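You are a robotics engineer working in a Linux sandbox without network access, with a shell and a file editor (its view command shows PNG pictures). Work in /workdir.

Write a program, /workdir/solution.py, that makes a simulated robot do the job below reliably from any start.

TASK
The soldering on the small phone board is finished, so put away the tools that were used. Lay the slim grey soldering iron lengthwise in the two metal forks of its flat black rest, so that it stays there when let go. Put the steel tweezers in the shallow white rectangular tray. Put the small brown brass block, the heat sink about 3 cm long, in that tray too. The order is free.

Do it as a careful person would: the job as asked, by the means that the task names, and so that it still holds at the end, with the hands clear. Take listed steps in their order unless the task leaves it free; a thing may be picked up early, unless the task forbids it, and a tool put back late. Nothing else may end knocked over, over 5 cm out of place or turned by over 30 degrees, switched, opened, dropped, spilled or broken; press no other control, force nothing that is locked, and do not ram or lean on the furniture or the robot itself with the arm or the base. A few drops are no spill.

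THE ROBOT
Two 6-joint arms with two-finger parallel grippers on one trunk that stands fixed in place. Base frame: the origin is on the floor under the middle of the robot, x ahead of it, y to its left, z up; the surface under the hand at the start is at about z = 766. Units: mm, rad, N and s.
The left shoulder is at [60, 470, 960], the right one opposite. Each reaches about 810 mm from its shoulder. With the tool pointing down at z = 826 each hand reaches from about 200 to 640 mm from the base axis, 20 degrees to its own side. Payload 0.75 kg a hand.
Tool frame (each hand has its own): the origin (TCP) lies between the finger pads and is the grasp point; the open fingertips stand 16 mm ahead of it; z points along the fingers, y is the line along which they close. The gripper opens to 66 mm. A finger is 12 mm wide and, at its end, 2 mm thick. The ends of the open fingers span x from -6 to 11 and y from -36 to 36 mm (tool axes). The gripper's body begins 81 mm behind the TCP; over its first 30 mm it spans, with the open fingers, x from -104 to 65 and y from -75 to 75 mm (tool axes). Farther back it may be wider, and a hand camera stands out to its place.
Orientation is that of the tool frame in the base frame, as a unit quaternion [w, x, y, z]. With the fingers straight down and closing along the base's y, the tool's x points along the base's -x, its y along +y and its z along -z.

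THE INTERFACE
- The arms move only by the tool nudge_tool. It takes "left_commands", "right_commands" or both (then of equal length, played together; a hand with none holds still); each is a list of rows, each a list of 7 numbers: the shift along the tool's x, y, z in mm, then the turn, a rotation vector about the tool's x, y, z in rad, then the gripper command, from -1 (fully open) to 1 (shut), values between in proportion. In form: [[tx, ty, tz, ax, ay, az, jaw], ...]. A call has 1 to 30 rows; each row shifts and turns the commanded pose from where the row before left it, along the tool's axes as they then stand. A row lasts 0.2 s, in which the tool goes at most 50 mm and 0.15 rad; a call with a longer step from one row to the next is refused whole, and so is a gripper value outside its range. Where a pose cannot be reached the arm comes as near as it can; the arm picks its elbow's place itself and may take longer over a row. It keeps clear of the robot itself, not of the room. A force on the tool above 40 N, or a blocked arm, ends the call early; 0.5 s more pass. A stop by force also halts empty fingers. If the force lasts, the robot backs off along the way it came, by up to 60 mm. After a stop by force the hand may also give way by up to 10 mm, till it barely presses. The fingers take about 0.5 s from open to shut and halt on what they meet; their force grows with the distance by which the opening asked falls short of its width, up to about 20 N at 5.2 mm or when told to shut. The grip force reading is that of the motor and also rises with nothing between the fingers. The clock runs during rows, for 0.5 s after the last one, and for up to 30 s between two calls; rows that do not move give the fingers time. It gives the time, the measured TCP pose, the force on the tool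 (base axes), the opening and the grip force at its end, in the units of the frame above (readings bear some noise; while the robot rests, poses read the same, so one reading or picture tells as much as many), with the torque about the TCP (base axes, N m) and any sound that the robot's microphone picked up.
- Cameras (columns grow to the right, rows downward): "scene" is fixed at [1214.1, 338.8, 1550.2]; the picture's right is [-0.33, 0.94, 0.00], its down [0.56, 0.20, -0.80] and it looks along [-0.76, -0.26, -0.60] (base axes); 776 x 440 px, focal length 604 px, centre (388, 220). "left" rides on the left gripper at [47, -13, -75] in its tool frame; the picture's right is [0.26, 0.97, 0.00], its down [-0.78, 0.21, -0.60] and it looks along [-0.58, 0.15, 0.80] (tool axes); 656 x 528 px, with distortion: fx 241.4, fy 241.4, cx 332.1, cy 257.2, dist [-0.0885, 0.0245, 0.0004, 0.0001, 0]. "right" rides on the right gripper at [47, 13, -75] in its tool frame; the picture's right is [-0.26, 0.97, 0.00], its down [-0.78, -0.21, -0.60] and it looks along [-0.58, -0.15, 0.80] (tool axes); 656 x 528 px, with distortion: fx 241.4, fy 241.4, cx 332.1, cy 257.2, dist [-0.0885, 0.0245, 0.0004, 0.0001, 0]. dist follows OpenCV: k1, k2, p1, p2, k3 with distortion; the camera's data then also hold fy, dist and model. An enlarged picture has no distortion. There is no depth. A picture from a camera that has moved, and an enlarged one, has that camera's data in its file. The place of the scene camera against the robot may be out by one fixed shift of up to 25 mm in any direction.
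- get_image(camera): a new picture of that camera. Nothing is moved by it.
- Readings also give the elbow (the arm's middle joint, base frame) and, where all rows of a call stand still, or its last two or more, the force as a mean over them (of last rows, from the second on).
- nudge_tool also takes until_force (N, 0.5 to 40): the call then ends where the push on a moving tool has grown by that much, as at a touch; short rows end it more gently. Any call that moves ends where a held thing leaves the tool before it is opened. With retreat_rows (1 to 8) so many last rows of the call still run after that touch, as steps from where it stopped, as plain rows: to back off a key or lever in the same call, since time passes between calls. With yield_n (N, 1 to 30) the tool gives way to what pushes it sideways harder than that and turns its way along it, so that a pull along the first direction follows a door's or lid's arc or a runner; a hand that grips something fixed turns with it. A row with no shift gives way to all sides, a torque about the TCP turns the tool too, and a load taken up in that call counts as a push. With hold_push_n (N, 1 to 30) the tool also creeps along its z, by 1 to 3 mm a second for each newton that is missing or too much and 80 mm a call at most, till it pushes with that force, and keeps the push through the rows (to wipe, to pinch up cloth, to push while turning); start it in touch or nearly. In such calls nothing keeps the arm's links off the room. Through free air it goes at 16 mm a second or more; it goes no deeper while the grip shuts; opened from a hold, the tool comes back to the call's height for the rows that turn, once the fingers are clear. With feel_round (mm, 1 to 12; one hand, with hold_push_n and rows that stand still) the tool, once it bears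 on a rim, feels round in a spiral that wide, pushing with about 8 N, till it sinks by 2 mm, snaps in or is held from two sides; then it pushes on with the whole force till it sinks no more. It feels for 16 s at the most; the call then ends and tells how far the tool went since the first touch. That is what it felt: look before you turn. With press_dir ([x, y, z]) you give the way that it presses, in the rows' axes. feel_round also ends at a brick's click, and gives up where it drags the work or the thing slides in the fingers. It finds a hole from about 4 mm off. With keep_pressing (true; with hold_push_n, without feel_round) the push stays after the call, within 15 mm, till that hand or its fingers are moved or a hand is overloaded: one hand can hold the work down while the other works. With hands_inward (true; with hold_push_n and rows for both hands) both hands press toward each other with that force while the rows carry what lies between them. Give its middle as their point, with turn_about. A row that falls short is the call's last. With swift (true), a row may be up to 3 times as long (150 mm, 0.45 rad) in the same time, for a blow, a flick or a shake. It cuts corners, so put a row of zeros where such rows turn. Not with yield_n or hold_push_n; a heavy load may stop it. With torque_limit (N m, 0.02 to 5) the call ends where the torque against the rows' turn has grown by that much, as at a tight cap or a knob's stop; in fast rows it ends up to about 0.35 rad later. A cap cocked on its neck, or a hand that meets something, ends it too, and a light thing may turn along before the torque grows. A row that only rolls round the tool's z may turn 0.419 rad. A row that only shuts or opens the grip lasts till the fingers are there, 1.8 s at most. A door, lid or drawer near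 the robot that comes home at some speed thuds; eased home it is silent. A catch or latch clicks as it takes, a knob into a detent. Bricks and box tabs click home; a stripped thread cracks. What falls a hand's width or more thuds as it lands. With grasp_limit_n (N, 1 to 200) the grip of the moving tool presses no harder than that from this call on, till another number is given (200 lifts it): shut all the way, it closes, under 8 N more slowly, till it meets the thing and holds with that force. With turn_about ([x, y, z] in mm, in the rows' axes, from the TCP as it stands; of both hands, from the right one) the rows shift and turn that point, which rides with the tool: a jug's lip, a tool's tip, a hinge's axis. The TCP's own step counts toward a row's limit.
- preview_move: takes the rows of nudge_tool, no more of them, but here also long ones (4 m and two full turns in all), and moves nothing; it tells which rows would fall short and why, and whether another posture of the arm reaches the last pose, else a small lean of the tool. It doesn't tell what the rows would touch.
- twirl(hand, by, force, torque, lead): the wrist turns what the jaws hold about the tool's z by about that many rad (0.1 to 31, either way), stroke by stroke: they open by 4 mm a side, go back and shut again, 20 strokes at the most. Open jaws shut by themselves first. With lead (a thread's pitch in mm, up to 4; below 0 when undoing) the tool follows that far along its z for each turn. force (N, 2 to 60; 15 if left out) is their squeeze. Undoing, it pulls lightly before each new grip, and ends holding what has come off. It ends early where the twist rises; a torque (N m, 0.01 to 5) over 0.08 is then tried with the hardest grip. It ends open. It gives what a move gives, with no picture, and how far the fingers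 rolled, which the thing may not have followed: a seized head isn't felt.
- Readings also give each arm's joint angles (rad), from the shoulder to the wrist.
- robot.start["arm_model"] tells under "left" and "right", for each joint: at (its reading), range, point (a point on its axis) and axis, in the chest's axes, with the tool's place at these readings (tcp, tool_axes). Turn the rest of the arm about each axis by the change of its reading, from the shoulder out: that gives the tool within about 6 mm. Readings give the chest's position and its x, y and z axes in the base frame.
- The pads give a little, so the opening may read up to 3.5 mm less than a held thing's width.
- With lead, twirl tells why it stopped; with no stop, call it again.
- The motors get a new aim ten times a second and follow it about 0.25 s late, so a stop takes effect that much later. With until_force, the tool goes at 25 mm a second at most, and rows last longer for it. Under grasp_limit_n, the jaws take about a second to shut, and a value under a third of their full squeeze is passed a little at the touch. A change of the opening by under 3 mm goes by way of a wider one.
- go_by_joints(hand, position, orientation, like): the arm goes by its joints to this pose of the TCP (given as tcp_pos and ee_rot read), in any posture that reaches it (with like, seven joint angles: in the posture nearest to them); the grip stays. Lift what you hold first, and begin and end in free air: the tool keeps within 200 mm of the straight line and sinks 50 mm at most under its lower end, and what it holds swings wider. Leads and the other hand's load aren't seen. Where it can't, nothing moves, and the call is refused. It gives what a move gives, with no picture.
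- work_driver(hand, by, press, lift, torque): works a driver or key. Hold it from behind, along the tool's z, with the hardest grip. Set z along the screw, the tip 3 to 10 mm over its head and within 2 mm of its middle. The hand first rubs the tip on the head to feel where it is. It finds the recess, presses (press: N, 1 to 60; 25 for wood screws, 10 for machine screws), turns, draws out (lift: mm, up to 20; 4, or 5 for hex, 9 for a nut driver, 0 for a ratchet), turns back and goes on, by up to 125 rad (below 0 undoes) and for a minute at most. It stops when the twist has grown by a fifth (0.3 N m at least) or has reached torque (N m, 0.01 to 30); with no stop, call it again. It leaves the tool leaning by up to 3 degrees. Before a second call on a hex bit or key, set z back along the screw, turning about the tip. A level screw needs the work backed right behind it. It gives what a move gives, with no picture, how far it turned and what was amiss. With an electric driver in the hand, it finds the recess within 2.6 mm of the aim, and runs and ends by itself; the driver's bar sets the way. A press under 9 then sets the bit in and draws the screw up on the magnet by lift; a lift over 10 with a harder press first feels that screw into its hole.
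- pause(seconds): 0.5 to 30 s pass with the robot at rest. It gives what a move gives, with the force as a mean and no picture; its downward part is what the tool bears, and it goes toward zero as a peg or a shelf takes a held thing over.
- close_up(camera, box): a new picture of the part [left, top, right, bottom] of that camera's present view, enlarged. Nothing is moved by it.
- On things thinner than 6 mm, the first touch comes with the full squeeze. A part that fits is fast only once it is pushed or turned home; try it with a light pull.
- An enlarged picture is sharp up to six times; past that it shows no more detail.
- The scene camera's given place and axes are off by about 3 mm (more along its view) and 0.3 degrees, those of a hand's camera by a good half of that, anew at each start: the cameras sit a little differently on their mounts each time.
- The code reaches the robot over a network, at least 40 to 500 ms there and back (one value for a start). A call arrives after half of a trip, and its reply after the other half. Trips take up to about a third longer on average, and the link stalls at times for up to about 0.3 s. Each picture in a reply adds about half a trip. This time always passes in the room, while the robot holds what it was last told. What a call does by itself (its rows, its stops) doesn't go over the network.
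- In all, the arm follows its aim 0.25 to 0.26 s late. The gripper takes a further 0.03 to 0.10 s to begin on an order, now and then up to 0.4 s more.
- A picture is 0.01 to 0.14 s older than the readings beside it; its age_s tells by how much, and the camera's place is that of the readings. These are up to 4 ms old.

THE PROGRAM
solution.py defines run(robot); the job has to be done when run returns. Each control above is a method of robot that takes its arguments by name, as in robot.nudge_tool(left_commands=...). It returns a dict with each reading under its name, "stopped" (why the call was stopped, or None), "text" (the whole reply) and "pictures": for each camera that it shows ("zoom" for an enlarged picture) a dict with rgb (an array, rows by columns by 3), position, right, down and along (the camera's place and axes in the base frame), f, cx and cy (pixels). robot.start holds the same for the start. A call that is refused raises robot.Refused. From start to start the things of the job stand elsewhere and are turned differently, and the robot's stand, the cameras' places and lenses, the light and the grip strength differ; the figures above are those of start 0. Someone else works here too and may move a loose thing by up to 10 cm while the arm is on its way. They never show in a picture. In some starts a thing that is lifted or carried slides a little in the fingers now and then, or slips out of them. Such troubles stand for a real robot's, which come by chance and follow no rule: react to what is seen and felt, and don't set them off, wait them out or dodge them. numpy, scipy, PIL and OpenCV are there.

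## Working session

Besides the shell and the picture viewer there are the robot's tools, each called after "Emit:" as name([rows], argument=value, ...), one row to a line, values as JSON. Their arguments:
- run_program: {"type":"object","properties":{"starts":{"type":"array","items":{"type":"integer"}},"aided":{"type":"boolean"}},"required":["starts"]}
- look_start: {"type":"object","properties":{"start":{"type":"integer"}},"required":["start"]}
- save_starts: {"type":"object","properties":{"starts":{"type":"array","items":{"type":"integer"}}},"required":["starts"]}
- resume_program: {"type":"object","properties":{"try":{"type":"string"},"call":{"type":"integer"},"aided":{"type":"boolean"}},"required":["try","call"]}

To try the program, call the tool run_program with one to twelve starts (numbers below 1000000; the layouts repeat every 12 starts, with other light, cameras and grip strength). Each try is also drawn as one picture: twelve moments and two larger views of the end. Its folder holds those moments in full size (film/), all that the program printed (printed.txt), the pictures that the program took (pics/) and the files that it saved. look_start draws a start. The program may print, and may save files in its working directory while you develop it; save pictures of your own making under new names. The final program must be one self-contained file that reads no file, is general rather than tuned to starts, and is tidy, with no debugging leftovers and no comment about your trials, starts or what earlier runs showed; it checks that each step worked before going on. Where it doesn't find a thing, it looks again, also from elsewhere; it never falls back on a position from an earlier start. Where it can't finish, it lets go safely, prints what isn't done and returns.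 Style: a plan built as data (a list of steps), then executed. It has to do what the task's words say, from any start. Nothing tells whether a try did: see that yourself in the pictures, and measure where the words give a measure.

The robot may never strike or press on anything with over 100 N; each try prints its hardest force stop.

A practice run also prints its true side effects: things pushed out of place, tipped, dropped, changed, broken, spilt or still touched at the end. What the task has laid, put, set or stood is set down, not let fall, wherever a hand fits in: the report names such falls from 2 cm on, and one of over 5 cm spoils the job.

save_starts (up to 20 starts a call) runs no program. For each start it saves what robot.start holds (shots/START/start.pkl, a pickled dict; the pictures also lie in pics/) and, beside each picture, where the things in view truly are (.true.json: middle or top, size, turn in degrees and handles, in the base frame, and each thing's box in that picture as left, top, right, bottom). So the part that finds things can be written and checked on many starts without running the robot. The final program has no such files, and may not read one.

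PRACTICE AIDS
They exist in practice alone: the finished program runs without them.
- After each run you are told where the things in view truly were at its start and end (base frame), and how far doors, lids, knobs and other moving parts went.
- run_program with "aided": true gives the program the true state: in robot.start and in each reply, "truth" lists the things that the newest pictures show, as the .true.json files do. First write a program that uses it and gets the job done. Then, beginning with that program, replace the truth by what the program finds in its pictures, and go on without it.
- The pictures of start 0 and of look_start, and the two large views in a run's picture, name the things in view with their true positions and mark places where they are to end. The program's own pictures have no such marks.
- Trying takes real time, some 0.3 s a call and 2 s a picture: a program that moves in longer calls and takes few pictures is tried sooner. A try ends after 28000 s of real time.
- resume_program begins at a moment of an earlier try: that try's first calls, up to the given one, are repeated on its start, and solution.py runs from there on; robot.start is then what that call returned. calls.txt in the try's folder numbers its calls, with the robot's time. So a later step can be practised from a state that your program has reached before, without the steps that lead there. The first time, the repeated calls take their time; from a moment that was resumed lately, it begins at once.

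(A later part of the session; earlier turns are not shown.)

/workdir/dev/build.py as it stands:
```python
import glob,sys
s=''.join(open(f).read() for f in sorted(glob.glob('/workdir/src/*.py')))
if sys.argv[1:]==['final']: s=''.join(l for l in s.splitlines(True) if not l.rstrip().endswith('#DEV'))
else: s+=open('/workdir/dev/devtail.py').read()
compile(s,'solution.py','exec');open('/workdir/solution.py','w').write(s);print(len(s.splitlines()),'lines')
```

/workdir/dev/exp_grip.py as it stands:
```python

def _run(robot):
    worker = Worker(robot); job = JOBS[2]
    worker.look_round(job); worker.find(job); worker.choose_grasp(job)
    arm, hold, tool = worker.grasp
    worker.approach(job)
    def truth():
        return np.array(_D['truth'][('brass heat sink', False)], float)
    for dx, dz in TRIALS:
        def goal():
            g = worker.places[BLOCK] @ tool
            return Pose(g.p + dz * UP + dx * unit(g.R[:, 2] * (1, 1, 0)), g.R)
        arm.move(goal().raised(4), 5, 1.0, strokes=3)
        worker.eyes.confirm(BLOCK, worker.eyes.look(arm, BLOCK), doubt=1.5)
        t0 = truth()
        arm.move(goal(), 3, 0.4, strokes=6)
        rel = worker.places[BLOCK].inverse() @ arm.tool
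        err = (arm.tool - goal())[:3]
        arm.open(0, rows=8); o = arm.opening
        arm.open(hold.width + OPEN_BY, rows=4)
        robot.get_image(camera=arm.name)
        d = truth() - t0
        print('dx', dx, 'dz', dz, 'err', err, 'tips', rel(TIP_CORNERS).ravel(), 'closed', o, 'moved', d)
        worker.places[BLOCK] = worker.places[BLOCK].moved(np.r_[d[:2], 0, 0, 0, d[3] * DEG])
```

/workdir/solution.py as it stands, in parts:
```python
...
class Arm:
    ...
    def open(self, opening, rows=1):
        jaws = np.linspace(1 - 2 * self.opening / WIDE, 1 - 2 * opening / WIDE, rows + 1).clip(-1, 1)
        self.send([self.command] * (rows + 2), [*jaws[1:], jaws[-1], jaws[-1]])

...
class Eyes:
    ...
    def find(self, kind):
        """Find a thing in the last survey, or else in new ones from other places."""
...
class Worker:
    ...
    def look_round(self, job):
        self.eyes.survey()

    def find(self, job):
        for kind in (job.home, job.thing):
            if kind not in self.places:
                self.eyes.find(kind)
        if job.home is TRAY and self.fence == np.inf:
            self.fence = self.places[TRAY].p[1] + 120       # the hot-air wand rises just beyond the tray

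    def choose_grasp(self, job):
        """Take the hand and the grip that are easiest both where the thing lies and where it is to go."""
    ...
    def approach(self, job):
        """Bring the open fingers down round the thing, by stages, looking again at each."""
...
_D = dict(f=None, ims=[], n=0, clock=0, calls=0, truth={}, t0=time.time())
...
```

Emit:
run_program(starts=[107,102,100], aided=true)

```text
start 107: the program ran to its end; ended at 250 s after 139 calls; force stops 0; side effects: none; picture: runs/021_start107/film.png
truly, at the start (base frame, mm): soldering iron middle [412.0, 15.0, 776.0], turned -27.0 degrees; iron rest top [496.0, -4.0, 803.0], turned 150.0 degrees; steel tweezers middle [461.0, 198.0, 775.0], turned 173.0 degrees; parts tray top [510.0, 270.0, 770.0], turned -92.0 degrees; brass heat sink middle [600.0, 178.0, 774.0], turned 147.0 degrees; hot air wand middle [432.0, 431.0, 902.0], turned -96.0 degrees; red test plug middle [431.0, 382.0, 811.0], turned -99.0 degrees; black test plug middle [421.0, 392.0, 805.0], turned -99.0 degrees; meter range dial middle [474.0, 393.0, 802.0], turned to -0.0 degrees (shut -120.0, open 120.0); meter max button middle [508.0, 362.0, 802.0], slid to -0.0 (shut 0.0, open 2.0); meter hold button middle [516.0, 413.0, 798.0], slid to -0.0 (shut 0.0, open 2.0); iron temperature knob middle [401.0, 512.0, 849.0], turned to 0.0 degrees (shut -120.0, open 120.0); multimeter middle [507.0, 386.0, 781.0], turned -99.0 degrees; glue cap middle [384.0, -209.0, 767.0], turned -93.0 degrees; parts tray middle [510.0, 270.0, 774.0], turned -90.0 degrees; round opening pick middle [495.0, -100.0, 770.0], turned -90.0 degrees
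truly, at the end (base frame, mm): soldering iron middle [412.0, 14.0, 776.0], turned -27.0 degrees; iron rest top [496.0, -4.0, 803.0], turned 150.0 degrees; steel tweezers middle [461.0, 198.0, 775.0], turned 173.0 degrees; parts tray top [510.0, 270.0, 770.0], turned -92.0 degrees; brass heat sink middle [603.0, 183.0, 774.0], turned 157.0 degrees; tiny screw middle [621.0, 164.0, 771.0], turned -90.0 degrees; wire offcut middle [598.0, 223.0, 771.0], turned -90.0 degrees; keypad phone board middle [583.0, 96.0, 771.0], turned -30.0 degrees; speaker driver middle [639.0, 267.0, 778.0], turned -90.0 degrees; desoldering braid reel middle [667.0, 88.0, 775.0], turned -90.0 degrees; soldering mat middle [564.0, 72.0, 768.0], turned -83.0 degrees; parts tray middle [510.0, 270.0, 774.0], turned -90.0 degrees; phone main board middle [472.0, 132.0, 771.0], turned -83.0 degrees; red rubbing stone middle [593.0, 31.0, 776.0], turned -82.0 degrees; tweezer leaf middle [452.0, 200.0, 775.0], turned to -0.0 degrees (shut 0.0, open 10.0); sim holder middle [450.0, 124.0, 772.0], turned -83.0 degrees
truly, parts that move: meter range dial turns from -120 (shut) to 120 (open) degrees: -0 at the start, -0 to -0 on the way, -0 at the end; meter max button slides from 0 (shut) to 2 (open) mm: -0 at the start, -0 to -0 on the way, -0 at the end; meter hold button slides from 0 (shut) to 2 (open) mm: -0 at the start, -0 to -0 on the way, -0 at the end; iron temperature knob turns from -120 (shut) to 120 (open) degrees: 0 at the start, 0 to 0 on the way, 0 at the end; tweezer leaf turns from 0 (shut) to 10 (open) degrees: -0 at the start, -0 to -0 on the way, -0 at the end; uv torch button slides from 0 (shut) to 2 (open) mm: -0 at the start, -0 to -0 on the way, -0 at the end
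dx 0 dz -2 err [-1.07 -0.09  0.37] tips [-4.74  0.48 -0.32  4.45  0.64 -3.57] closed 16.2 moved [0. 1. 0. 1.]
dx 0 dz -1.3 err [0.17 0.8  0.05] tips [-5.68 -0.81  0.02  3.49 -0.67 -3.29] closed 16.2 moved [0. 0. 0. 2.]
dx 0 dz -0.6 err [-0.38 -0.3   0.01] tips [-5.49  0.34  0.74  3.69  0.49 -2.54] closed 16.2 moved [1. 0. 0. 0.]
dx 5 dz -0.6 err [-0.21 -0.08 -0.23] tips [-10.58  -0.06   0.46  -1.4    0.11  -2.82] closed 16.8 moved [1. 1. 0. 2.]
dx 5 dz 0.6 err [-0.73 -0.4  -0.19] tips [-10.15   0.23   1.72  -0.97   0.39  -1.55] closed 17.1 moved [0. 0. 0. 1.]
dx -4 dz -0.6 err [0.14 0.36 0.28] tips [-1.8  -0.23  0.97  7.38 -0.04 -2.3 ] closed 15.6 moved [0. 1. 0. 1.]
dx -4 dz 0.6 err [ 0.68 -0.61 -0.41] tips [-2.65  0.59  1.58  6.52  0.8  -1.74] closed 15.6 moved [1. 1. 0. 0.]
dx 0 dz 0 err [ 0.27  0.06 -1.3 ] tips [-6.04 -0.14  0.01  3.13 -0.01 -3.3 ] closed 16.5 moved [0. 0. 0. 2.]
dx 0 dz 0.6 err [ 0.01  0.68 -0.39] tips [-5.68 -0.79  1.48  3.49 -0.63 -1.83] closed 16.2 moved [0. 1. 0. 1.]

start 102: the program ran to its end; ended at 308 s after 160 calls; force stops 4, the hardest at 40 N; side effects: none; picture: runs/021_start102/film.png
truly, at the start (base frame, mm): soldering iron middle [416.0, -37.0, 776.0], turned -23.0 degrees; iron rest top [497.0, -49.0, 804.0], turned 153.0 degrees; steel tweezers middle [461.0, 149.0, 775.0], turned 173.0 degrees; parts tray top [510.0, 220.0, 770.0], turned -92.0 degrees; brass heat sink middle [674.0, 128.0, 774.0], turned -158.0 degrees; hot air wand middle [432.0, 381.0, 902.0], turned -96.0 degrees; tweezer leaf middle [452.0, 151.0, 775.0], turned to -0.0 degrees (shut 0.0, open 10.0); red test plug middle [430.0, 332.0, 811.0], turned -99.0 degrees; black test plug middle [421.0, 342.0, 805.0], turned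 -99.0 degrees; sim holder middle [450.0, 74.0, 772.0], turned -83.0 degrees; phone main board middle [472.0, 83.0, 771.0], turned -83.0 degrees; parts tray middle [510.0, 220.0, 774.0], turned -90.0 degrees; meter max button middle [508.0, 312.0, 802.0], slid to -0.0 (shut 0.0, open 2.0); meter range dial middle [474.0, 343.0, 802.0], turned to -0.0 degrees (shut -120.0, open 120.0); multimeter middle [507.0, 336.0, 781.0], turned -99.0 degrees; wire offcut middle [598.0, 173.0, 771.0], turned -90.0 degrees
truly, at the end (base frame, mm): soldering iron middle [413.0, -35.0, 776.0], turned -29.0 degrees; iron rest top [498.0, -50.0, 803.0], turned 152.0 degrees; steel tweezers middle [467.0, 148.0, 775.0], turned 172.0 degrees; parts tray top [514.0, 218.0, 770.0], turned -90.0 degrees; brass heat sink middle [710.0, 150.0, 770.0], turned -136.0 degrees; speaker driver middle [639.0, 217.0, 778.0], turned -90.0 degrees; tiny screw middle [626.0, 112.0, 771.0], turned -91.0 degrees; desoldering braid reel middle [670.0, 35.0, 775.0], turned -92.0 degrees; brass wool middle [815.0, 120.0, 776.0], turned -90.0 degrees; tip cleaner cup middle [815.0, 120.0, 772.0], turned -90.0 degrees; brown usb plug middle [731.0, 21.0, 770.0], turned -86.0 degrees; keypad phone board middle [586.0, 44.0, 771.0], turned -31.0 degrees; soldering mat middle [567.0, 21.0, 768.0], turned -84.0 degrees; parts tray middle [514.0, 218.0, 774.0], turned -88.0 degrees; red rubbing stone middle [595.0, -21.0, 776.0], turned -83.0 degrees; cleaning toothbrush middle [637.0, -56.0, 777.0], turned -74.0 degrees
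truly, parts that move: tweezer leaf turns from 0 (shut) to 10 (open) degrees: -0 at the start, -0 to -0 on the way, -0 at the end; meter max button slides from 0 (shut) to 2 (open) mm: -0 at the start, -0 to -0 on the way, -0 at the end; meter range dial turns from -120 (shut) to 120 (open) degrees: -0 at the start, -0 to -0 on the way, -0 at the end; iron temperature knob turns from -120 (shut) to 120 (open) degrees: 0 at the start, 0 to 0 on the way, 0 at the end; air flow knob turns from -120 (shut) to 120 (open) degrees: -120 at the start, -120 to -120 on the way, -120 at the end; uv torch button slides from 0 (shut) to 2 (open) mm: -0 at the start, -0 to -0 on the way, -0 at the end
dx 0 dz -2 err [0.11 0.48 0.63] tips [-1.73  5.49  2.24 -0.04 -2.32 -3.35] closed 26.9 moved [ 0. -1.  0.  0.]
dx 0 dz -1.3 err [ 0.22 -1.14  0.36] tips [-0.9   6.96  2.7   0.77 -0.81 -2.95] closed 26.9 moved [0. 0. 0. 0.]
dx 0 dz -0.6 err [0.45 0.59 1.19] tips [-2.    5.64  4.21 -0.41 -2.18 -1.39] closed 22.8 moved [ 5. -4.  0. 18.]
dx 5 dz -0.6 err [-3.4   1.59 -0.08] tips [-1.85  6.99  2.93 -0.21 -0.82 -2.67] closed 23.4 moved [ 3.  0.  0. 16.]
dx 5 dz 0.6 err [-13.22   9.13   5.41] tips [ -6.22  -4.93   9.78  -4.55 -12.72   4.16] closed 0.0 moved [1. 2. 0. 4.]
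dx -4 dz -0.6 err [-8.35  5.74  0.3 ] tips [ -2.85  -7.54   3.51  -1.16 -15.25  -2.21] closed 0.0 moved [ 13.  11.  -1. -13.]
dx -4 dz 0.6 err [-6.04  3.8   1.84] tips [ -0.02  -5.11   6.01   1.7  -12.88   0.38] closed 0.0 moved [6. 5. 0. 2.]
dx 0 dz 0 err [-15.22   9.76   0.58] tips [ -1.82 -12.17   4.06  -0.12 -19.94  -1.58] closed 0.0 moved [ 2.  0.  0. -1.]
dx 0 dz 0.6 err [-13.55  12.62   2.15] tips [ -5.22 -12.07   6.39  -3.55 -19.77   0.64] closed 0.0 moved [ 3.  6. -3. -4.]

start 100: the program ran to its end; ended at 285 s after 143 calls; force stops 0; side effects: none; picture: runs/021_start100/film.png
truly, at the start (base frame, mm): soldering iron middle [362.0, -36.0, 776.0], turned -27.0 degrees; iron rest top [446.0, -51.0, 803.0], turned 150.0 degrees; steel tweezers middle [411.0, 148.0, 775.0], turned 173.0 degrees; parts tray top [460.0, 220.0, 770.0], turned -92.0 degrees; brass heat sink middle [592.0, 126.0, 774.0], turned 161.0 degrees; hot air wand middle [382.0, 381.0, 902.0], turned -96.0 degrees; red test plug middle [381.0, 332.0, 811.0], turned -99.0 degrees; black test plug middle [371.0, 342.0, 805.0], turned -99.0 degrees; meter range dial middle [424.0, 343.0, 802.0], turned to -0.0 degrees (shut -120.0, open 120.0); meter max button middle [458.0, 312.0, 802.0], slid to -0.0 (shut 0.0, open 2.0); tweezer leaf middle [402.0, 150.0, 775.0], turned to -0.0 degrees (shut 0.0, open 10.0); parts tray middle [460.0, 220.0, 774.0], turned -90.0 degrees; iron temperature knob middle [351.0, 462.0, 849.0], turned to 0.0 degrees (shut -120.0, open 120.0); meter hold button middle [466.0, 363.0, 798.0], slid to -0.0 (shut 0.0, open 2.0); multimeter middle [457.0, 336.0, 781.0], turned -99.0 degrees; iron rest middle [458.0, -58.0, 800.0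], turned -119.0 degrees
truly, at the end (base frame, mm): soldering iron middle [362.0, -35.0, 776.0], turned -27.0 degrees; iron rest top [446.0, -51.0, 803.0], turned 150.0 degrees; steel tweezers middle [411.0, 149.0, 775.0], turned 173.0 degrees; parts tray top [460.0, 220.0, 770.0], turned -92.0 degrees; brass heat sink middle [640.0, 126.0, 774.0], turned 169.0 degrees; tiny screw middle [571.0, 114.0, 771.0], turned -90.0 degrees; wire offcut middle [548.0, 173.0, 771.0], turned -90.0 degrees; desoldering braid reel middle [617.0, 38.0, 775.0], turned -90.0 degrees; speaker driver middle [589.0, 217.0, 778.0], turned -90.0 degrees; brown usb plug middle [680.0, 21.0, 770.0], turned -88.0 degrees; keypad phone board middle [533.0, 46.0, 771.0], turned -30.0 degrees; brass wool middle [765.0, 120.0, 776.0], turned -90.0 degrees; tip cleaner cup middle [765.0, 120.0, 772.0], turned -90.0 degrees; soldering mat middle [514.0, 22.0, 768.0], turned -83.0 degrees; red rubbing stone middle [543.0, -19.0, 776.0], turned -82.0 degrees; cleaning toothbrush middle [585.0, -54.0, 777.0], turned -73.0 degrees
truly, parts that move: meter range dial turns from -120 (shut) to 120 (open) degrees: -0 at the start, -0 to -0 on the way, -0 at the end; meter max button slides from 0 (shut) to 2 (open) mm: -0 at the start, -0 to -0 on the way, -0 at the end; tweezer leaf turns from 0 (shut) to 10 (open) degrees: -0 at the start, -0 to -0 on the way, -0 at the end; iron temperature knob turns from -120 (shut) to 120 (open) degrees: 0 at the start, 0 to 0 on the way, 0 at the end; meter hold button slides from 0 (shut) to 2 (open) mm: -0 at the start, -0 to -0 on the way, -0 at the end; uv torch button slides from 0 (shut) to 2 (open) mm: -0 at the start, -0 to -0 on the way, -0 at the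 end
dx 0 dz -2 err [-0.22  0.24  0.77] tips [-5.61 -0.22  0.91  3.22 -0.21 -3.23] closed 16.3 moved [0. 0. 0. 0.]
dx 0 dz -1.3 err [ 0.38 -0.72  0.2 ] tips [-6.37  0.75  1.04  2.44  0.76 -3.12] closed 16.5 moved [0. 1. 0. 2.]
dx 0 dz -0.6 err [ 0.06 -0.29  0.72] tips [-5.98  0.32  2.26  2.84  0.26 -1.9 ] closed 16.5 moved [0. 0. 0. 0.]
dx 5 dz -0.6 err [ 0.03 -0.55 -0.43] tips [-10.96   0.7    1.11  -2.14   0.65  -3.04] closed 17.3 moved [0. 0. 0. 1.]
dx 5 dz 0.6 err [0.17 0.42 0.6 ] tips [-10.98  -0.28   3.34  -2.14  -0.28  -0.79] closed 15.2 moved [12. -1.  0.  1.]
dx -4 dz -0.6 err [ 0.07 -0.59 -0.01] tips [-2.02  0.49  1.53  6.79  0.48 -2.64] closed 16.0 moved [0. 0. 0. 0.]
dx -4 dz 0.6 err [0.06 0.04 0.34] tips [-1.9  -0.25  3.06  6.94 -0.24 -1.07] closed 14.8 moved [6. 0. 0. 0.]
dx 0 dz 0 err [ 0.67 -0.15  0.66] tips [-6.62  0.13  2.84  2.18  0.15 -1.36] closed 14.2 moved [14.  0.  0.  1.]
dx 0 dz 0.6 err [-0.74  0.15  0.17] tips [-5.09 -0.08  2.89  3.75 -0.1  -1.23] closed 13.7 moved [16.  0.  0.  3.]
```

```bash
cd /workdir; grep -n -B3 -A1 STOP runs/021_start102/log.txt | cut -c1-220 | head -40; python3 dev/build.py; cat dev/exp_grip.py >> solution.py; cat >> solution.py <<'EOF'
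class _T:
    def __iter__(s):
        w = abs(_D['truth'][('brass heat sink', False)][3] - 161) < 9
        return iter([(9,-1),(9,0.6),(9,1.5),(7,0.6),(7,1.2),(7,1.8),(0,1.0)] if w else [(5,-1),(5,0.3),(5,1.2),(3,0.3),(3,1),(0,-1.2),(0,0.6)])
TRIALS=_T()
EOF
```

```text
152-113 223s   stroke left 10 [ 1  1  1 -1 -1  1] [ 2.7  3.7 -5.2 -5.6  4.1  5.3] miss [ 0.34  1.32 -1.25]
153-114 224s     force (-27.6 20.2 3.8)
154-114 224s   stroke left 3 [ 1  1 -1 -1  1  1] [ -0.6  -6.8  27.    6.5 -17.9 -10.1] miss [-1.36  0.42 -3.95]
155:115 226s STOP stopped in row 7 (left hand): the force on the tool passed its limit at 40 N (the readings are from after the stop); the commanded pose is now the measured one chest axes: [[1.0, 0.0, 0.0], [0.0, 1.0, 0
156-stops so far: 1, the hardest at 40 N
--
216-154 297s     TRUTH steel tweezers (467. 148. 775. 172.)
217-154 297s     TRUTH brass heat sink (707. 144. 773. -131.)
218-154 297s   stroke left 8 [-1  1 -1  1  1 -1] [  1.5  -7.   29.7   1.3 -14.9  -8.5] miss [-1.96  2.01 -5.46]
219:155 299s STOP stopped in row 8 (left hand): the force on the tool passed its limit at 40 N (the readings are from after the stop); the commanded pose is now the measured one chest axes: [[1.0, 0.0, 0.0], [0.0, 1.0, 0
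220-stops so far: 2, the hardest at 40 N
221-stopped in row 8 (left hand): the force on the tool passed its limit at 40 N (the readings are from after the stop); the commanded pose is now the measured one
222:156 301s STOP stopped in row 5 (left hand): the force on the tool passed its limit at 40 N (the readings are from after the stop); the commanded pose is now the measured one chest axes: [[1.0, 0.0, 0.0], [0.0, 1.0, 0
223-stops so far: 3, the hardest at 40 N
224-stopped in row 5 (left hand): the force on the tool passed its limit at 40 N (the readings are from after the stop); the commanded pose is now the measured one
225:157 302s STOP stopped in row 6 (left hand): the force on the tool passed its limit at 40 N (the readings are from after the stop); the commanded pose is now the measured one chest axes: [[1.0, 0.0, 0.0], [0.0, 1.0, 0
226-stops so far: 4, the hardest at 40 N
1553 lines
```

Emit:
run_program(starts=[100,93], aided=true)

```text
start 100: the program crashed; ended at 79 s after 28 calls; force stops 0; side effects: none; picture: runs/022_start100/film.png
truly, at the start (base frame, mm): soldering iron middle [362.0, -36.0, 776.0], turned -27.0 degrees; iron rest top [446.0, -51.0, 803.0], turned 150.0 degrees; steel tweezers middle [411.0, 148.0, 775.0], turned 173.0 degrees; parts tray top [460.0, 220.0, 770.0], turned -92.0 degrees; brass heat sink middle [592.0, 126.0, 774.0], turned 161.0 degrees; hot air wand middle [382.0, 381.0, 902.0], turned -96.0 degrees; red test plug middle [381.0, 332.0, 811.0], turned -99.0 degrees; black test plug middle [371.0, 342.0, 805.0], turned -99.0 degrees; meter range dial middle [424.0, 343.0, 802.0], turned to -0.0 degrees (shut -120.0, open 120.0); meter max button middle [458.0, 312.0, 802.0], slid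 to -0.0 (shut 0.0, open 2.0); tweezer leaf middle [402.0, 150.0, 775.0], turned to -0.0 degrees (shut 0.0, open 10.0); parts tray middle [460.0, 220.0, 774.0], turned -90.0 degrees; iron temperature knob middle [351.0, 462.0, 849.0], turned to 0.0 degrees (shut -120.0, open 120.0); meter hold button middle [466.0, 363.0, 798.0], slid to -0.0 (shut 0.0, open 2.0); multimeter middle [457.0, 336.0, 781.0], turned -99.0 degrees; iron rest middle [458.0, -58.0, 800.0], turned -119.0 degrees
truly, at the end (base frame, mm): soldering iron middle [362.0, -36.0, 776.0], turned -27.0 degrees; iron rest top [446.0, -51.0, 803.0], turned 150.0 degrees; steel tweezers middle [411.0, 148.0, 775.0], turned 173.0 degrees; parts tray top [460.0, 220.0, 770.0], turned -92.0 degrees; brass heat sink middle [595.0, 95.0, 774.0], turned 163.0 degrees; tiny screw middle [571.0, 114.0, 771.0], turned -90.0 degrees; wire offcut middle [548.0, 173.0, 771.0], turned -90.0 degrees; speaker driver middle [589.0, 217.0, 778.0], turned -90.0 degrees; desoldering braid reel middle [617.0, 38.0, 775.0], turned -90.0 degrees; keypad phone board middle [533.0, 46.0, 771.0], turned -30.0 degrees; soldering mat middle [514.0, 22.0, 768.0], turned -83.0 degrees; brown usb plug middle [680.0, 21.0, 770.0], turned -88.0 degrees; red rubbing stone middle [543.0, -19.0, 776.0], turned -82.0 degrees; parts tray middle [460.0, 220.0, 774.0], turned -90.0 degrees; brass wool middle [765.0, 120.0, 776.0], turned -90.0 degrees; tip cleaner cup middle [765.0, 120.0, 772.0], turned -90.0 degrees
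truly, parts that move: meter range dial turns from -120 (shut) to 120 (open) degrees: -0 at the start, -0 to -0 on the way, -0 at the end; meter max button slides from 0 (shut) to 2 (open) mm: -0 at the start, -0 to -0 on the way, -0 at the end; tweezer leaf turns from 0 (shut) to 10 (open) degrees: -0 at the start, -0 to -0 on the way, -0 at the end; iron temperature knob turns from -120 (shut) to 120 (open) degrees: 0 at the start, 0 to 0 on the way, 0 at the end; meter hold button slides from 0 (shut) to 2 (open) mm: -0 at the start, -0 to -0 on the way, -0 at the end; uv torch button slides from 0 (shut) to 2 (open) mm: -0 at the start, -0 to -0 on the way, -0 at the end
Traceback (most recent call last):
  File "solution.py", line 1551, in run
    _run(_Spy(robot))
    ~~~~^^^^^^^^^^^^^
  File "solution.py", line 1559, in _run
    worker.approach(job)
    ~~~~~~~~~~~~~~~^^^^^
  File "solution.py", line 1332, in approach
    self.eyes.confirm(job.thing, self.eyes.look(arm, job.thing))
    ~~~~~~~~~~~~~~~~~^^^^^^^^^^^^^^^^^^^^^^^^^^^^^^^^^^^^^^^^^^^
  File "solution.py", line 1211, in confirm
    raise Setback(f"no {kind.name} in the place last seen")
<run_path>.Setback: no heat sink in the place last seen

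start 93: the program crashed; ended at 77 s after 29 calls; force stops 0; side effects: none; picture: runs/022_start93/film.png
truly, at the start (base frame, mm): soldering iron middle [362.0, -36.0, 776.0], turned -27.0 degrees; iron rest top [446.0, -51.0, 803.0], turned 150.0 degrees; steel tweezers middle [411.0, 148.0, 775.0], turned 173.0 degrees; parts tray top [460.0, 220.0, 770.0], turned -92.0 degrees; brass heat sink middle [600.0, 111.0, 774.0], turned -103.0 degrees; hot air wand middle [382.0, 381.0, 902.0], turned -96.0 degrees; red test plug middle [381.0, 332.0, 811.0], turned -99.0 degrees; tweezer leaf middle [402.0, 150.0, 775.0], turned to -0.0 degrees (shut 0.0, open 10.0); black test plug middle [371.0, 342.0, 805.0], turned -99.0 degrees; parts tray middle [460.0, 220.0, 774.0], turned -90.0 degrees; meter max button middle [458.0, 312.0, 802.0], slid to -0.0 (shut 0.0, open 2.0); meter range dial middle [424.0, 343.0, 802.0], turned to -0.0 degrees (shut -120.0, open 120.0); sim holder middle [400.0, 74.0, 772.0], turned -83.0 degrees; phone main board middle [422.0, 82.0, 771.0], turned -83.0 degrees; shield can middle [424.0, 66.0, 772.0], turned -83.0 degrees; multimeter middle [457.0, 336.0, 781.0], turned -99.0 degrees
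truly, at the end (base frame, mm): soldering iron middle [362.0, -36.0, 776.0], turned -27.0 degrees; steel tweezers middle [411.0, 148.0, 775.0], turned 173.0 degrees; parts tray top [460.0, 220.0, 770.0], turned -92.0 degrees; brass heat sink middle [601.0, 149.0, 774.0], turned -104.0 degrees; tiny screw middle [571.0, 114.0, 771.0], turned -90.0 degrees; desoldering braid reel middle [617.0, 38.0, 775.0], turned -90.0 degrees; wire offcut middle [548.0, 173.0, 771.0], turned -90.0 degrees; keypad phone board middle [533.0, 46.0, 771.0], turned -30.0 degrees; speaker driver middle [589.0, 217.0, 778.0], turned -90.0 degrees; brown usb plug middle [680.0, 21.0, 770.0], turned -88.0 degrees; soldering mat middle [514.0, 22.0, 768.0], turned -83.0 degrees; red rubbing stone middle [543.0, -19.0, 776.0], turned -82.0 degrees; brass wool middle [765.0, 120.0, 776.0], turned -90.0 degrees; cleaning toothbrush middle [585.0, -54.0, 777.0], turned -73.0 degrees; tip cleaner cup middle [765.0, 120.0, 772.0], turned -90.0 degrees; parts tray middle [460.0, 220.0, 774.0], turned -90.0 degrees
truly, parts that move: tweezer leaf turns from 0 (shut) to 10 (open) degrees: -0 at the start, -0 to -0 on the way, -0 at the end; meter max button slides from 0 (shut) to 2 (open) mm: -0 at the start, -0 to -0 on the way, -0 at the end; meter range dial turns from -120 (shut) to 120 (open) degrees: -0 at the start, -0 to -0 on the way, -0 at the end; iron temperature knob turns from -120 (shut) to 120 (open) degrees: 0 at the start, 0 to 0 on the way, 0 at the end; uv torch button slides from 0 (shut) to 2 (open) mm: -0 at the start, -0 to -0 on the way, -0 at the end
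Traceback (most recent call last):
  File "solution.py", line 1551, in run
    _run(_Spy(robot))
    ~~~~^^^^^^^^^^^^^
  File "solution.py", line 1559, in _run
    worker.approach(job)
    ~~~~~~~~~~~~~~~^^^^^
  File "solution.py", line 1332, in approach
    self.eyes.confirm(job.thing, self.eyes.look(arm, job.thing))
    ~~~~~~~~~~~~~~~~~^^^^^^^^^^^^^^^^^^^^^^^^^^^^^^^^^^^^^^^^^^^
  File "solution.py", line 1211, in confirm
    raise Setback(f"no {kind.name} in the place last seen")
<run_path>.Setback: no heat sink in the place last seen
```

```bash
cd /workdir; sed -n 60,226p runs/021_start102/log.txt | grep -v -e locate -e '^stop' | cut -c1-150 | awk 'NR>40' | head -130
```

```text
84 172s     TRUTH iron rest (497. -49. 803. 152.)
84 172s     TRUTH steel tweezers (463. 148. 775. 172.)
84 172s     TRUTH parts tray (511. 219. 770. -92.)
84 172s     TRUTH brass heat sink (679. 122. 774. -140.)
85 173s     TRUTH soldering iron (415. -37. 776. -26.)
85 173s     TRUTH parts tray (511. 219. 770. -91.)
85 173s   stroke left 31 [-1  1 -1  1  1 -1] [ 1.9  0.1 -6.1 -3.   0.8  4.5] miss [1.41 0.22 2.22]
86 175s   stroke left 3 [ 1  0 -1 -1  0  1] [ 1.6  0.   1.7 -1.  -4.2  4.3] miss [ 0.71  0.62 -0.28]
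88 175s confirm heat sink 0.58 [ 1.7  -0.15 -0.08  0.37 -0.06 -1.29] [665.25 141.06 774.3 ]
89 178s   stroke left 7 [ 1  1  1 -1 -1  1] [-0.5  3.2 -2.3  4.5 -8.4 -3.9] miss [ 1.21 -0.67 -0.29]
90 180s     TRUTH parts tray (512. 219. 770. -91.)
90 180s     TRUTH brass heat sink (680. 122. 774. -140.)
90 180s   stroke left 4 [-1  1 -1  1 -1 -1] [-0.3  3.3 -7.2  4.7  5.4 -4.6] miss [0.41 0.43 0.11]
91 182s     TRUTH brass heat sink (682. 122. 774. -124.)
94 192s     force (25.7 -18.8 -4.3)
94 192s     TRUTH parts tray (512. 219. 774. -89.)
94 192s   stroke left 28 [-1  1 -1  1  1 -1] [  0.9 -17.   16.5   3.7   5.3  -2.8] miss [-0.53  2.07  5.09]
95 194s     force (27.3 -19.4 -3.5)
95 194s     TRUTH soldering iron (415. -36. 776. -26.)
95 194s     TRUTH brass heat sink (684. 124. 774. -122.)
95 194s   stroke left 4 [ 1 -1  1  1  1  0] [-0.7 -8.8  3.  -1.6  2.3  6.7] miss [ 0.07 -0.73  4.69]
96 195s     TRUTH soldering iron (415. -37. 776. -26.)
96 195s     TRUTH brass heat sink (684. 125. 774. -122.)
96 195s   stroke left 4 [-1 -1  1  0  1  1] [  0.  -10.9  12.7  -1.7  -9.   -2.5] miss [ 0.17 -0.93  3.29]
98 195s confirm heat sink 0.61 [ 1.91  2.28  0.2  -0.09  0.09  0.21] [670.16 143.34 774.51]
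99 198s     TRUTH brass heat sink (684. 127. 774. -123.)
99 198s   stroke left 4 [ 1 -1  1 -1 -1 -1] [  0.9  -2.2  14.6   1.7 -16.6  -2.1] miss [ 0.12  0.05 -2.71]
100 200s     TRUTH brass heat sink (685. 127. 774. -123.)
100 200s   stroke left 4 [ 1 -1  1  0 -1  0] [ -1.3  -1.1  15.8   3.3 -15.5  -3. ] miss [-0.98 -0.75 -3.91]
101 202s   stroke left 5 [-1 -1  1  1 -1 -1] [-1.   4.   5.6  6.   2.7 -5.8] miss [-1.68  1.45 -4.91]
102 204s     TRUTH soldering iron (415. -36. 776. -26.)
102 204s   stroke left 5 [-1  1  1  1  1 -1] [  2.2   7.  -19.9  -7.3  14.4   9.6] miss [1.02 0.75 1.29]
103 205s   stroke left 3 [ 1  1 -1 -1  1  1] [ 0.1  6.3  2.2  5.1 -1.7 -7. ] miss [-0.58  1.25 -4.81]
104 207s     TRUTH soldering iron (415. -36. 776. -27.)
104 207s   stroke left 5 [ 0  1  1  1  0 -1] [-0.7  1.7 13.1  6.8 -7.7 -8.7] miss [-1.28  1.05 -5.31]
105 211s     TRUTH brass heat sink (685. 128. 774. -123.)
106 212s     TRUTH brass heat sink (685. 127. 774. -118.)
108 215s     TRUTH soldering iron (415. -36. 776. -26.)
108 215s     TRUTH brass heat sink (685. 128. 774. -120.)
108 215s   stroke left 9 [-1  1  1  1  1 -1] [ -1.   13.2 -37.6  -7.4  15.1  12.7] miss [ 2.13 -2.63  3.78]
109 217s     force (-26.5 19.2 3.5)
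109 217s   stroke left 4 [-1  1 -1 -1  1  1] [-0.1 -0.9 13.9 -1.1 -8.2 -3.9] miss [-1.47  0.27 -4.22]
110 219s   stroke left 4 [ 0 -1  1  0 -1 -1] [ 0.6  2.4 14.3 -2.2 -1.8  4.2] miss [-2.57  1.77 -7.22]
112 219s confirm heat sink 0.63 [ 0.16  2.68 -1.16  0.15 -0.02 -1.41] [671.33 148.01 773.34]
113 223s     TRUTH soldering iron (415. -36. 776. -27.)
113 223s     TRUTH steel tweezers (464. 148. 775. 172.)
113 223s   stroke left 10 [ 1  1  1 -1 -1  1] [ 2.7  3.7 -5.2 -5.6  4.1  5.3] miss [ 0.34  1.32 -1.25]
114 224s     force (-27.6 20.2 3.8)
114 224s   stroke left 3 [ 1  1 -1 -1  1  1] [ -0.6  -6.8  27.    6.5 -17.9 -10.1] miss [-1.36  0.42 -3.95]
115 226s STOP stopped in row 7 (left hand): the force on the tool passed its limit at 40 N (the readings are from after the stop); the commanded pose 
116 228s     TRUTH steel tweezers (464. 149. 775. 172.)
116 228s   stroke left 5 [ 0  1 -1  0  1 -1] [ -2.5  -6.5  21.6   2.3  -3.  -14.4] miss [-3.16  0.32 -3.55]
117 230s   stroke left 5 [-1 -1  1  1 -1 -1] [-3.6  9.8  9.1  2.8  9.4 -1.1] miss [ -4.96   1.42 -11.05]
118 233s   stroke left 9 [-1  1  1  1  1  0] [  0.5   4.6 -14.6  -7.4  26.6  10.6] miss [-1.56  1.92 -0.15]
119 236s     TRUTH brass heat sink (697. 141. 774. -134.)
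120 238s     TRUTH iron rest (497. -50. 803. 152.)
120 238s     TRUTH steel tweezers (465. 148. 775. 172.)
120 238s     TRUTH parts tray (513. 219. 770. -91.)
120 238s     TRUTH brass heat sink (698. 139. 773. -133.)
120 238s     TRUTH parts tray (513. 219. 774. -89.)
122 244s     force (30.5 -20.4 -3.1)
122 244s     TRUTH iron rest (498. -50. 803. 152.)
122 244s     TRUTH parts tray (513. 218. 770. -91.)
122 244s     TRUTH brass heat sink (699. 139. 773. -133.)
122 244s   stroke left 25 [ 1  1 -1 -1  1  1] [  0.1   2.8 -20.4  -8.5  14.5  18.4] miss [ 0.94 -1.29  4.45]
123 246s     TRUTH soldering iron (414. -36. 776. -28.)
123 246s   stroke left 4 [ 0  1 -1 -1  1  1] [-2.  -0.7 -7.3  1.5 -6.5 -6.3] miss [ 1.74 -2.69  4.15]
124 248s     TRUTH soldering iron (414. -35. 776. -28.)
124 248s   stroke left 4 [-1 -1 -1  0 -1 -1] [-0.1  7.6  0.3  3.1  3.7 -0.1] miss [-1.36  1.41 -5.75]
126 248s confirm heat sink 0.49 [ 1.21 -0.83 -0.81  0.02  0.42 -1.48] [685.54 158.19 772.54]
127 252s   stroke left 9 [ 1  1 -1 -1 -1  1] [-3.6 -7.1 14.2 -4.6 -2.5  2.5] miss [-2.81 -2.17 -0.61]
128 253s     force (31.1 -18.7 -3.8)
128 253s     TRUTH parts tray (513. 218. 770. -90.)
128 253s     TRUTH parts tray (513. 219. 774. -88.)
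128 253s   stroke left 4 [-1 -1  1 -1 -1  0] [ 1.3 -4.   5.9 -1.1  6.7  7.3] miss [-1.01  1.73 -0.31]
129 255s     force (-27.7 16.8 3.1)
129 255s   stroke left 4 [ 1 -1  1  0  1  1] [ 0.5  9.5  4.1  1.  -9.   4.8] miss [-0.71  0.73 -7.41]
130 257s   stroke left 6 [ 1  1  1  0 -1  1] [-2.7  2.5  5.1  7.7 -5.3 -8.9] miss [-0.91 -0.57 -3.01]
131 259s   stroke left 4 [-1  1  1  1 -1 -1] [-2.5 -1.2 12.3 12.6 -9.7 -7.3] miss [-0.71  0.13 -2.71]
132 261s   stroke left 4 [-1 -1  1  1 -1 -1] [ 1.   1.1  2.4 -2.8  0.1  6.9] miss [-0.51  0.63 -1.81]
133 264s     TRUTH brass heat sink (705. 144. 773. -131.)
136 269s   stroke left 6 [ 1 -1  1  1 -1 -1] [ 4.6 -5.2 -1.1  5.   8.6  2.2] miss [1.73 3.9  3.36]
137 271s   stroke left 4 [ 1 -1 -1  1  1  0] [ -1.7  -3.9   5.8  -3.4 -10.2   3.2] miss [ 0.03 -2.3   1.36]
138 272s   stroke left 4 [-1 -1  1 -1 -1  1] [-0.9 -0.6 -7.  -3.3  1.7  2.2] miss [ 0.63 -1.6   2.96]
140 272s     TRUTH steel tweezers (466. 148. 775. 172.)
140 272s     TRUTH parts tray (513. 218. 774. -88.)
140 272s confirm heat sink 0.56 [ 0.53 -1.28  0.37 -0.14  0.52  0.35] [692.06 161.91 772.91]
141 275s   stroke left 4 [-1  1 -1 -1  1 -1] [-2.4  3.8 -6.9  1.5  5.8 -0.4] miss [-0.68 -1.1  -0.46]
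142 277s     force (-30.8 18.3 4.2)
142 277s     TRUTH parts tray (514. 218. 770. -90.)
142 277s   stroke left 3 [-1  1 -1  0  1  0] [ -0.    0.6  23.2  -3.1 -16.4  -1.8] miss [-2.48  0.3  -8.16]
143 279s     TRUTH brass heat sink (705. 143. 773. -131.)
143 279s     TRUTH parts tray (514. 218. 774. -88.)
143 279s   stroke left 7 [ 0  1  1 -1 -1  0] [  0.9   6.2 -13.5   0.8  12.6  -0. ] miss [ 0.32  1.1  -0.26]
144 281s     TRUTH soldering iron (413. -35. 776. -28.)
144 281s     TRUTH brass heat sink (705. 143. 773. -130.)
144 281s   stroke left 4 [ 1  1 -1  0  1  0] [ 1.2  4.6  1.7 -0.8 -0.   0.3] miss [-0.68  1.2  -3.96]
145 283s     TRUTH soldering iron (413. -35. 776. -29.)
145 283s   stroke left 5 [1 1 1 0 0 0] [ -1.8  10.5 -21.5   3.4  17.6  -0.8] miss [-0.08 -0.2  -0.46]
146 286s     TRUTH brass heat sink (707. 144. 773. -132.)
149 290s     force (-27.8 16.2 2.5)
149 290s   stroke left 4 [ 1  0 -1 -1  0  1] [-0.5  1.  10.5  3.5 -6.9 -2.1] miss [-1.08  0.53 -4.09]
150 292s   stroke left 4 [-1  1  1  1 -1  0] [ 0.3 -7.   5.8  3.3 -1.  -3.3] miss [0.42 0.53 2.81]
151 293s   stroke left 3 [ 0 -1  1  1  0 -1] [ -0.   -0.1 -14.4  -2.3  15.5  -2.4] miss [ 0.52 -0.17  4.21]
153 293s confirm heat sink 0.57 [-0.29  1.15 -0.28 -0.1   0.47  1.22] [693.78 163.06 772.63]
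154 297s     TRUTH steel tweezers (467. 148. 775. 172.)
154 297s     TRUTH brass heat sink (707. 144. 773. -131.)
154 297s   stroke left 8 [-1  1 -1  1  1 -1] [  1.5  -7.   29.7   1.3 -14.9  -8.5] miss [-1.96  2.01 -5.46]
155 299s STOP stopped in row 8 (left hand): the force on the tool passed its limit at 40 N (the readings are from after the stop); the commanded pose 
156 301s STOP stopped in row 5 (left hand): the force on the tool passed its limit at 40 N (the readings are from after the stop); the commanded pose 
157 302s STOP stopped in row 6 (left hand): the force on the tool passed its limit at 40 N (the readings are from after the stop); the commanded pose 
```

```bash
cd /workdir; python3 - <<'EOF'
s=open('dev/exp_grip.py').read()
s=s.replace("""    worker.look_round(job); worker.find(job); worker.choose_grasp(job)
    arm, hold, tool = worker.grasp
    worker.approach(job)
""","""    for _ in range(2):
        with suppress(Setback):
            worker.look_round(job); worker.find(job); worker.choose_grasp(job)
            arm, hold, tool = worker.grasp
            worker.approach(job)
            break
    TRIALS = [(9,-1),(9,0.6),(9,1.5),(7,0.6),(7,1.2),(7,1.8),(0,1.0)] if hold.width < 20 else [(5,-1),(5,0.3),(5,1.2),(3,0.3),(3,1),(0,-1.2),(0,0.6)]
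""")
open('dev/exp_grip.py','w').write(s)
EOF
python3 dev/build.py; cat dev/exp_grip.py >> solution.py
```

```text
1553 lines
```

Emit:
run_program(starts=[100,93], aided=true)

```text
start 100: the program ran to its end; ended at 315 s after 152 calls; force stops 0; side effects: none; picture: runs/023_start100/film.png
truly, at the start (base frame, mm): soldering iron middle [362.0, -36.0, 776.0], turned -27.0 degrees; iron rest top [446.0, -51.0, 803.0], turned 150.0 degrees; steel tweezers middle [411.0, 148.0, 775.0], turned 173.0 degrees; parts tray top [460.0, 220.0, 770.0], turned -92.0 degrees; brass heat sink middle [592.0, 126.0, 774.0], turned 161.0 degrees; hot air wand middle [382.0, 381.0, 902.0], turned -96.0 degrees; red test plug middle [381.0, 332.0, 811.0], turned -99.0 degrees; black test plug middle [371.0, 342.0, 805.0], turned -99.0 degrees; meter range dial middle [424.0, 343.0, 802.0], turned to -0.0 degrees (shut -120.0, open 120.0); meter max button middle [458.0, 312.0, 802.0], slid to -0.0 (shut 0.0, open 2.0); tweezer leaf middle [402.0, 150.0, 775.0], turned to -0.0 degrees (shut 0.0, open 10.0); parts tray middle [460.0, 220.0, 774.0], turned -90.0 degrees; iron temperature knob middle [351.0, 462.0, 849.0], turned to 0.0 degrees (shut -120.0, open 120.0); meter hold button middle [466.0, 363.0, 798.0], slid to -0.0 (shut 0.0, open 2.0); multimeter middle [457.0, 336.0, 781.0], turned -99.0 degrees; iron rest middle [458.0, -58.0, 800.0], turned -119.0 degrees
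truly, at the end (base frame, mm): soldering iron middle [362.0, -35.0, 776.0], turned -27.0 degrees; iron rest top [446.0, -51.0, 803.0], turned 150.0 degrees; steel tweezers middle [411.0, 148.0, 775.0], turned 173.0 degrees; parts tray top [460.0, 220.0, 770.0], turned -92.0 degrees; brass heat sink middle [649.0, 77.0, 774.0], turned 163.0 degrees; desoldering braid reel middle [617.0, 37.0, 775.0], turned -90.0 degrees; tiny screw middle [571.0, 114.0, 771.0], turned -90.0 degrees; brown usb plug middle [680.0, 21.0, 770.0], turned -87.0 degrees; keypad phone board middle [533.0, 46.0, 771.0], turned -30.0 degrees; wire offcut middle [548.0, 173.0, 771.0], turned -90.0 degrees; red rubbing stone middle [543.0, -19.0, 776.0], turned -82.0 degrees; soldering mat middle [514.0, 22.0, 768.0], turned -83.0 degrees; brass wool middle [765.0, 120.0, 776.0], turned -90.0 degrees; tip cleaner cup middle [765.0, 120.0, 772.0], turned -90.0 degrees; cleaning toothbrush middle [585.0, -54.0, 777.0], turned -73.0 degrees; speaker driver middle [589.0, 217.0, 778.0], turned -90.0 degrees
truly, parts that move: meter range dial turns from -120 (shut) to 120 (open) degrees: -0 at the start, -0 to -0 on the way, -0 at the end; meter max button slides from 0 (shut) to 2 (open) mm: -0 at the start, -0 to -0 on the way, -0 at the end; tweezer leaf turns from 0 (shut) to 10 (open) degrees: -0 at the start, -0 to -0 on the way, -0 at the end; iron temperature knob turns from -120 (shut) to 120 (open) degrees: 0 at the start, 0 to 0 on the way, 0 at the end; meter hold button slides from 0 (shut) to 2 (open) mm: -0 at the start, -0 to -0 on the way, -0 at the end; uv torch button slides from 0 (shut) to 2 (open) mm: -0 at the start, -0 to -0 on the way, -0 at the end
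dx 9 dz -1 err [-0.26 -0.52  0.05] tips [-14.77   0.8    2.36  -6.69   0.3   -3.07] closed 16.9 moved [ 0.  0.  0. -1.]
dx 9 dz 0.6 err [ 0.14 -0.66 -0.8 ] tips [-15.24   0.99   3.15  -7.17   0.48  -2.3 ] closed 17.1 moved [ 1. -1.  0. -1.]
dx 9 dz 1.5 err [-0.01  0.57  0.72] tips [-15.    -0.11   5.66  -6.92  -0.6    0.23] closed 17.1 moved [-1.  0.  0.  0.]
dx 7 dz 0.6 err [0.16 0.61 0.65] tips [-13.2   -0.21   4.75  -5.14  -0.71  -0.71] closed 16.9 moved [2. 0. 0. 3.]
dx 7 dz 1.2 err [ 0.3  -0.7  -0.32] tips [-13.36   1.13   4.22  -5.27   0.65  -1.21] closed 17.1 moved [0. 0. 0. 0.]
dx 7 dz 1.8 err [-0.75  0.06 -0.82] tips [-12.26   0.3    4.35  -4.16  -0.19  -1.06] closed 14.2 moved [19. -2.  0.  0.]
dx 0 dz 1.0 err [0.21 0.18 0.49] tips [-6.3   0.27  5.    1.76 -0.23 -0.46] closed 14.2 moved [13.  0.  0. -3.]

start 93: the program ran to its end; ended at 231 s after 123 calls; force stops 0; side effects: none; picture: runs/023_start93/film.png
truly, at the start (base frame, mm): soldering iron middle [362.0, -36.0, 776.0], turned -27.0 degrees; iron rest top [446.0, -51.0, 803.0], turned 150.0 degrees; steel tweezers middle [411.0, 148.0, 775.0], turned 173.0 degrees; parts tray top [460.0, 220.0, 770.0], turned -92.0 degrees; brass heat sink middle [600.0, 111.0, 774.0], turned -103.0 degrees; hot air wand middle [382.0, 381.0, 902.0], turned -96.0 degrees; red test plug middle [381.0, 332.0, 811.0], turned -99.0 degrees; tweezer leaf middle [402.0, 150.0, 775.0], turned to -0.0 degrees (shut 0.0, open 10.0); black test plug middle [371.0, 342.0, 805.0], turned -99.0 degrees; parts tray middle [460.0, 220.0, 774.0], turned -90.0 degrees; meter max button middle [458.0, 312.0, 802.0], slid to -0.0 (shut 0.0, open 2.0); meter range dial middle [424.0, 343.0, 802.0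], turned to -0.0 degrees (shut -120.0, open 120.0); sim holder middle [400.0, 74.0, 772.0], turned -83.0 degrees; phone main board middle [422.0, 82.0, 771.0], turned -83.0 degrees; shield can middle [424.0, 66.0, 772.0], turned -83.0 degrees; multimeter middle [457.0, 336.0, 781.0], turned -99.0 degrees
truly, at the end (base frame, mm): soldering iron middle [362.0, -35.0, 776.0], turned -27.0 degrees; steel tweezers middle [412.0, 148.0, 775.0], turned 173.0 degrees; parts tray top [461.0, 220.0, 770.0], turned -92.0 degrees; brass heat sink middle [607.0, 112.0, 774.0], turned -96.0 degrees; tiny screw middle [572.0, 114.0, 771.0], turned -90.0 degrees; desoldering braid reel middle [618.0, 37.0, 775.0], turned -91.0 degrees; wire offcut middle [549.0, 172.0, 771.0], turned -90.0 degrees; keypad phone board middle [533.0, 45.0, 771.0], turned -30.0 degrees; speaker driver middle [589.0, 217.0, 778.0], turned -90.0 degrees; brown usb plug middle [680.0, 21.0, 770.0], turned -87.0 degrees; soldering mat middle [514.0, 22.0, 768.0], turned -83.0 degrees; brass wool middle [765.0, 120.0, 776.0], turned -90.0 degrees; tip cleaner cup middle [765.0, 120.0, 772.0], turned -90.0 degrees; cleaning toothbrush middle [585.0, -54.0, 777.0], turned -73.0 degrees; flux tin middle [558.0, -55.0, 782.0], turned -95.0 degrees; parts tray middle [461.0, 220.0, 774.0], turned -90.0 degrees
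truly, parts that move: tweezer leaf turns from 0 (shut) to 10 (open) degrees: -0 at the start, -0 to -0 on the way, -0 at the end; meter max button slides from 0 (shut) to 2 (open) mm: -0 at the start, -0 to -0 on the way, -0 at the end; meter range dial turns from -120 (shut) to 120 (open) degrees: -0 at the start, -0 to -0 on the way, -0 at the end; iron temperature knob turns from -120 (shut) to 120 (open) degrees: 0 at the start, 0 to 0 on the way, 0 at the end; uv torch button slides from 0 (shut) to 2 (open) mm: -0 at the start, -0 to -0 on the way, -0 at the end
dx 5 dz -1 err [-0.14  0.57 -0.36] tips [-0.68 10.72  0.88 -0.62  1.93 -3.33] closed 23.8 moved [0. 1. 0. 1.]
dx 5 dz 0.3 err [-0.01 -0.5  -1.12] tips [ 0.42 10.8   1.43  0.44  2.   -2.77] closed 23.8 moved [1. 0. 0. 1.]
dx 5 dz 1.2 err [-0.71 -0.1  -2.35] tips [-0.04 10.1   1.07  0.02  1.29 -3.11] closed 23.8 moved [0. 0. 0. 0.]
dx 3 dz 0.3 err [-0.11 -0.02 -0.27] tips [-0.09  8.74  2.26 -0.1  -0.05 -1.96] closed 24.1 moved [0. 0. 0. 0.]
dx 3 dz 1 err [-0.13 -0.36  0.42] tips [ 0.22  8.68  3.65  0.24 -0.11 -0.57] closed 23.9 moved [0. 1. 0. 2.]
dx 0 dz -1.2 err [ 0.38 -0.22 -0.16] tips [ 0.26  6.24  0.84  0.31 -2.55 -3.38] closed 23.8 moved [ 0. -1.  0.  0.]
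dx 0 dz 0.6 err [-0.73  0.44  0.07] tips [-0.55  5.1   2.81 -0.47 -3.7  -1.39] closed 22.8 moved [6. 0. 0. 3.]
```

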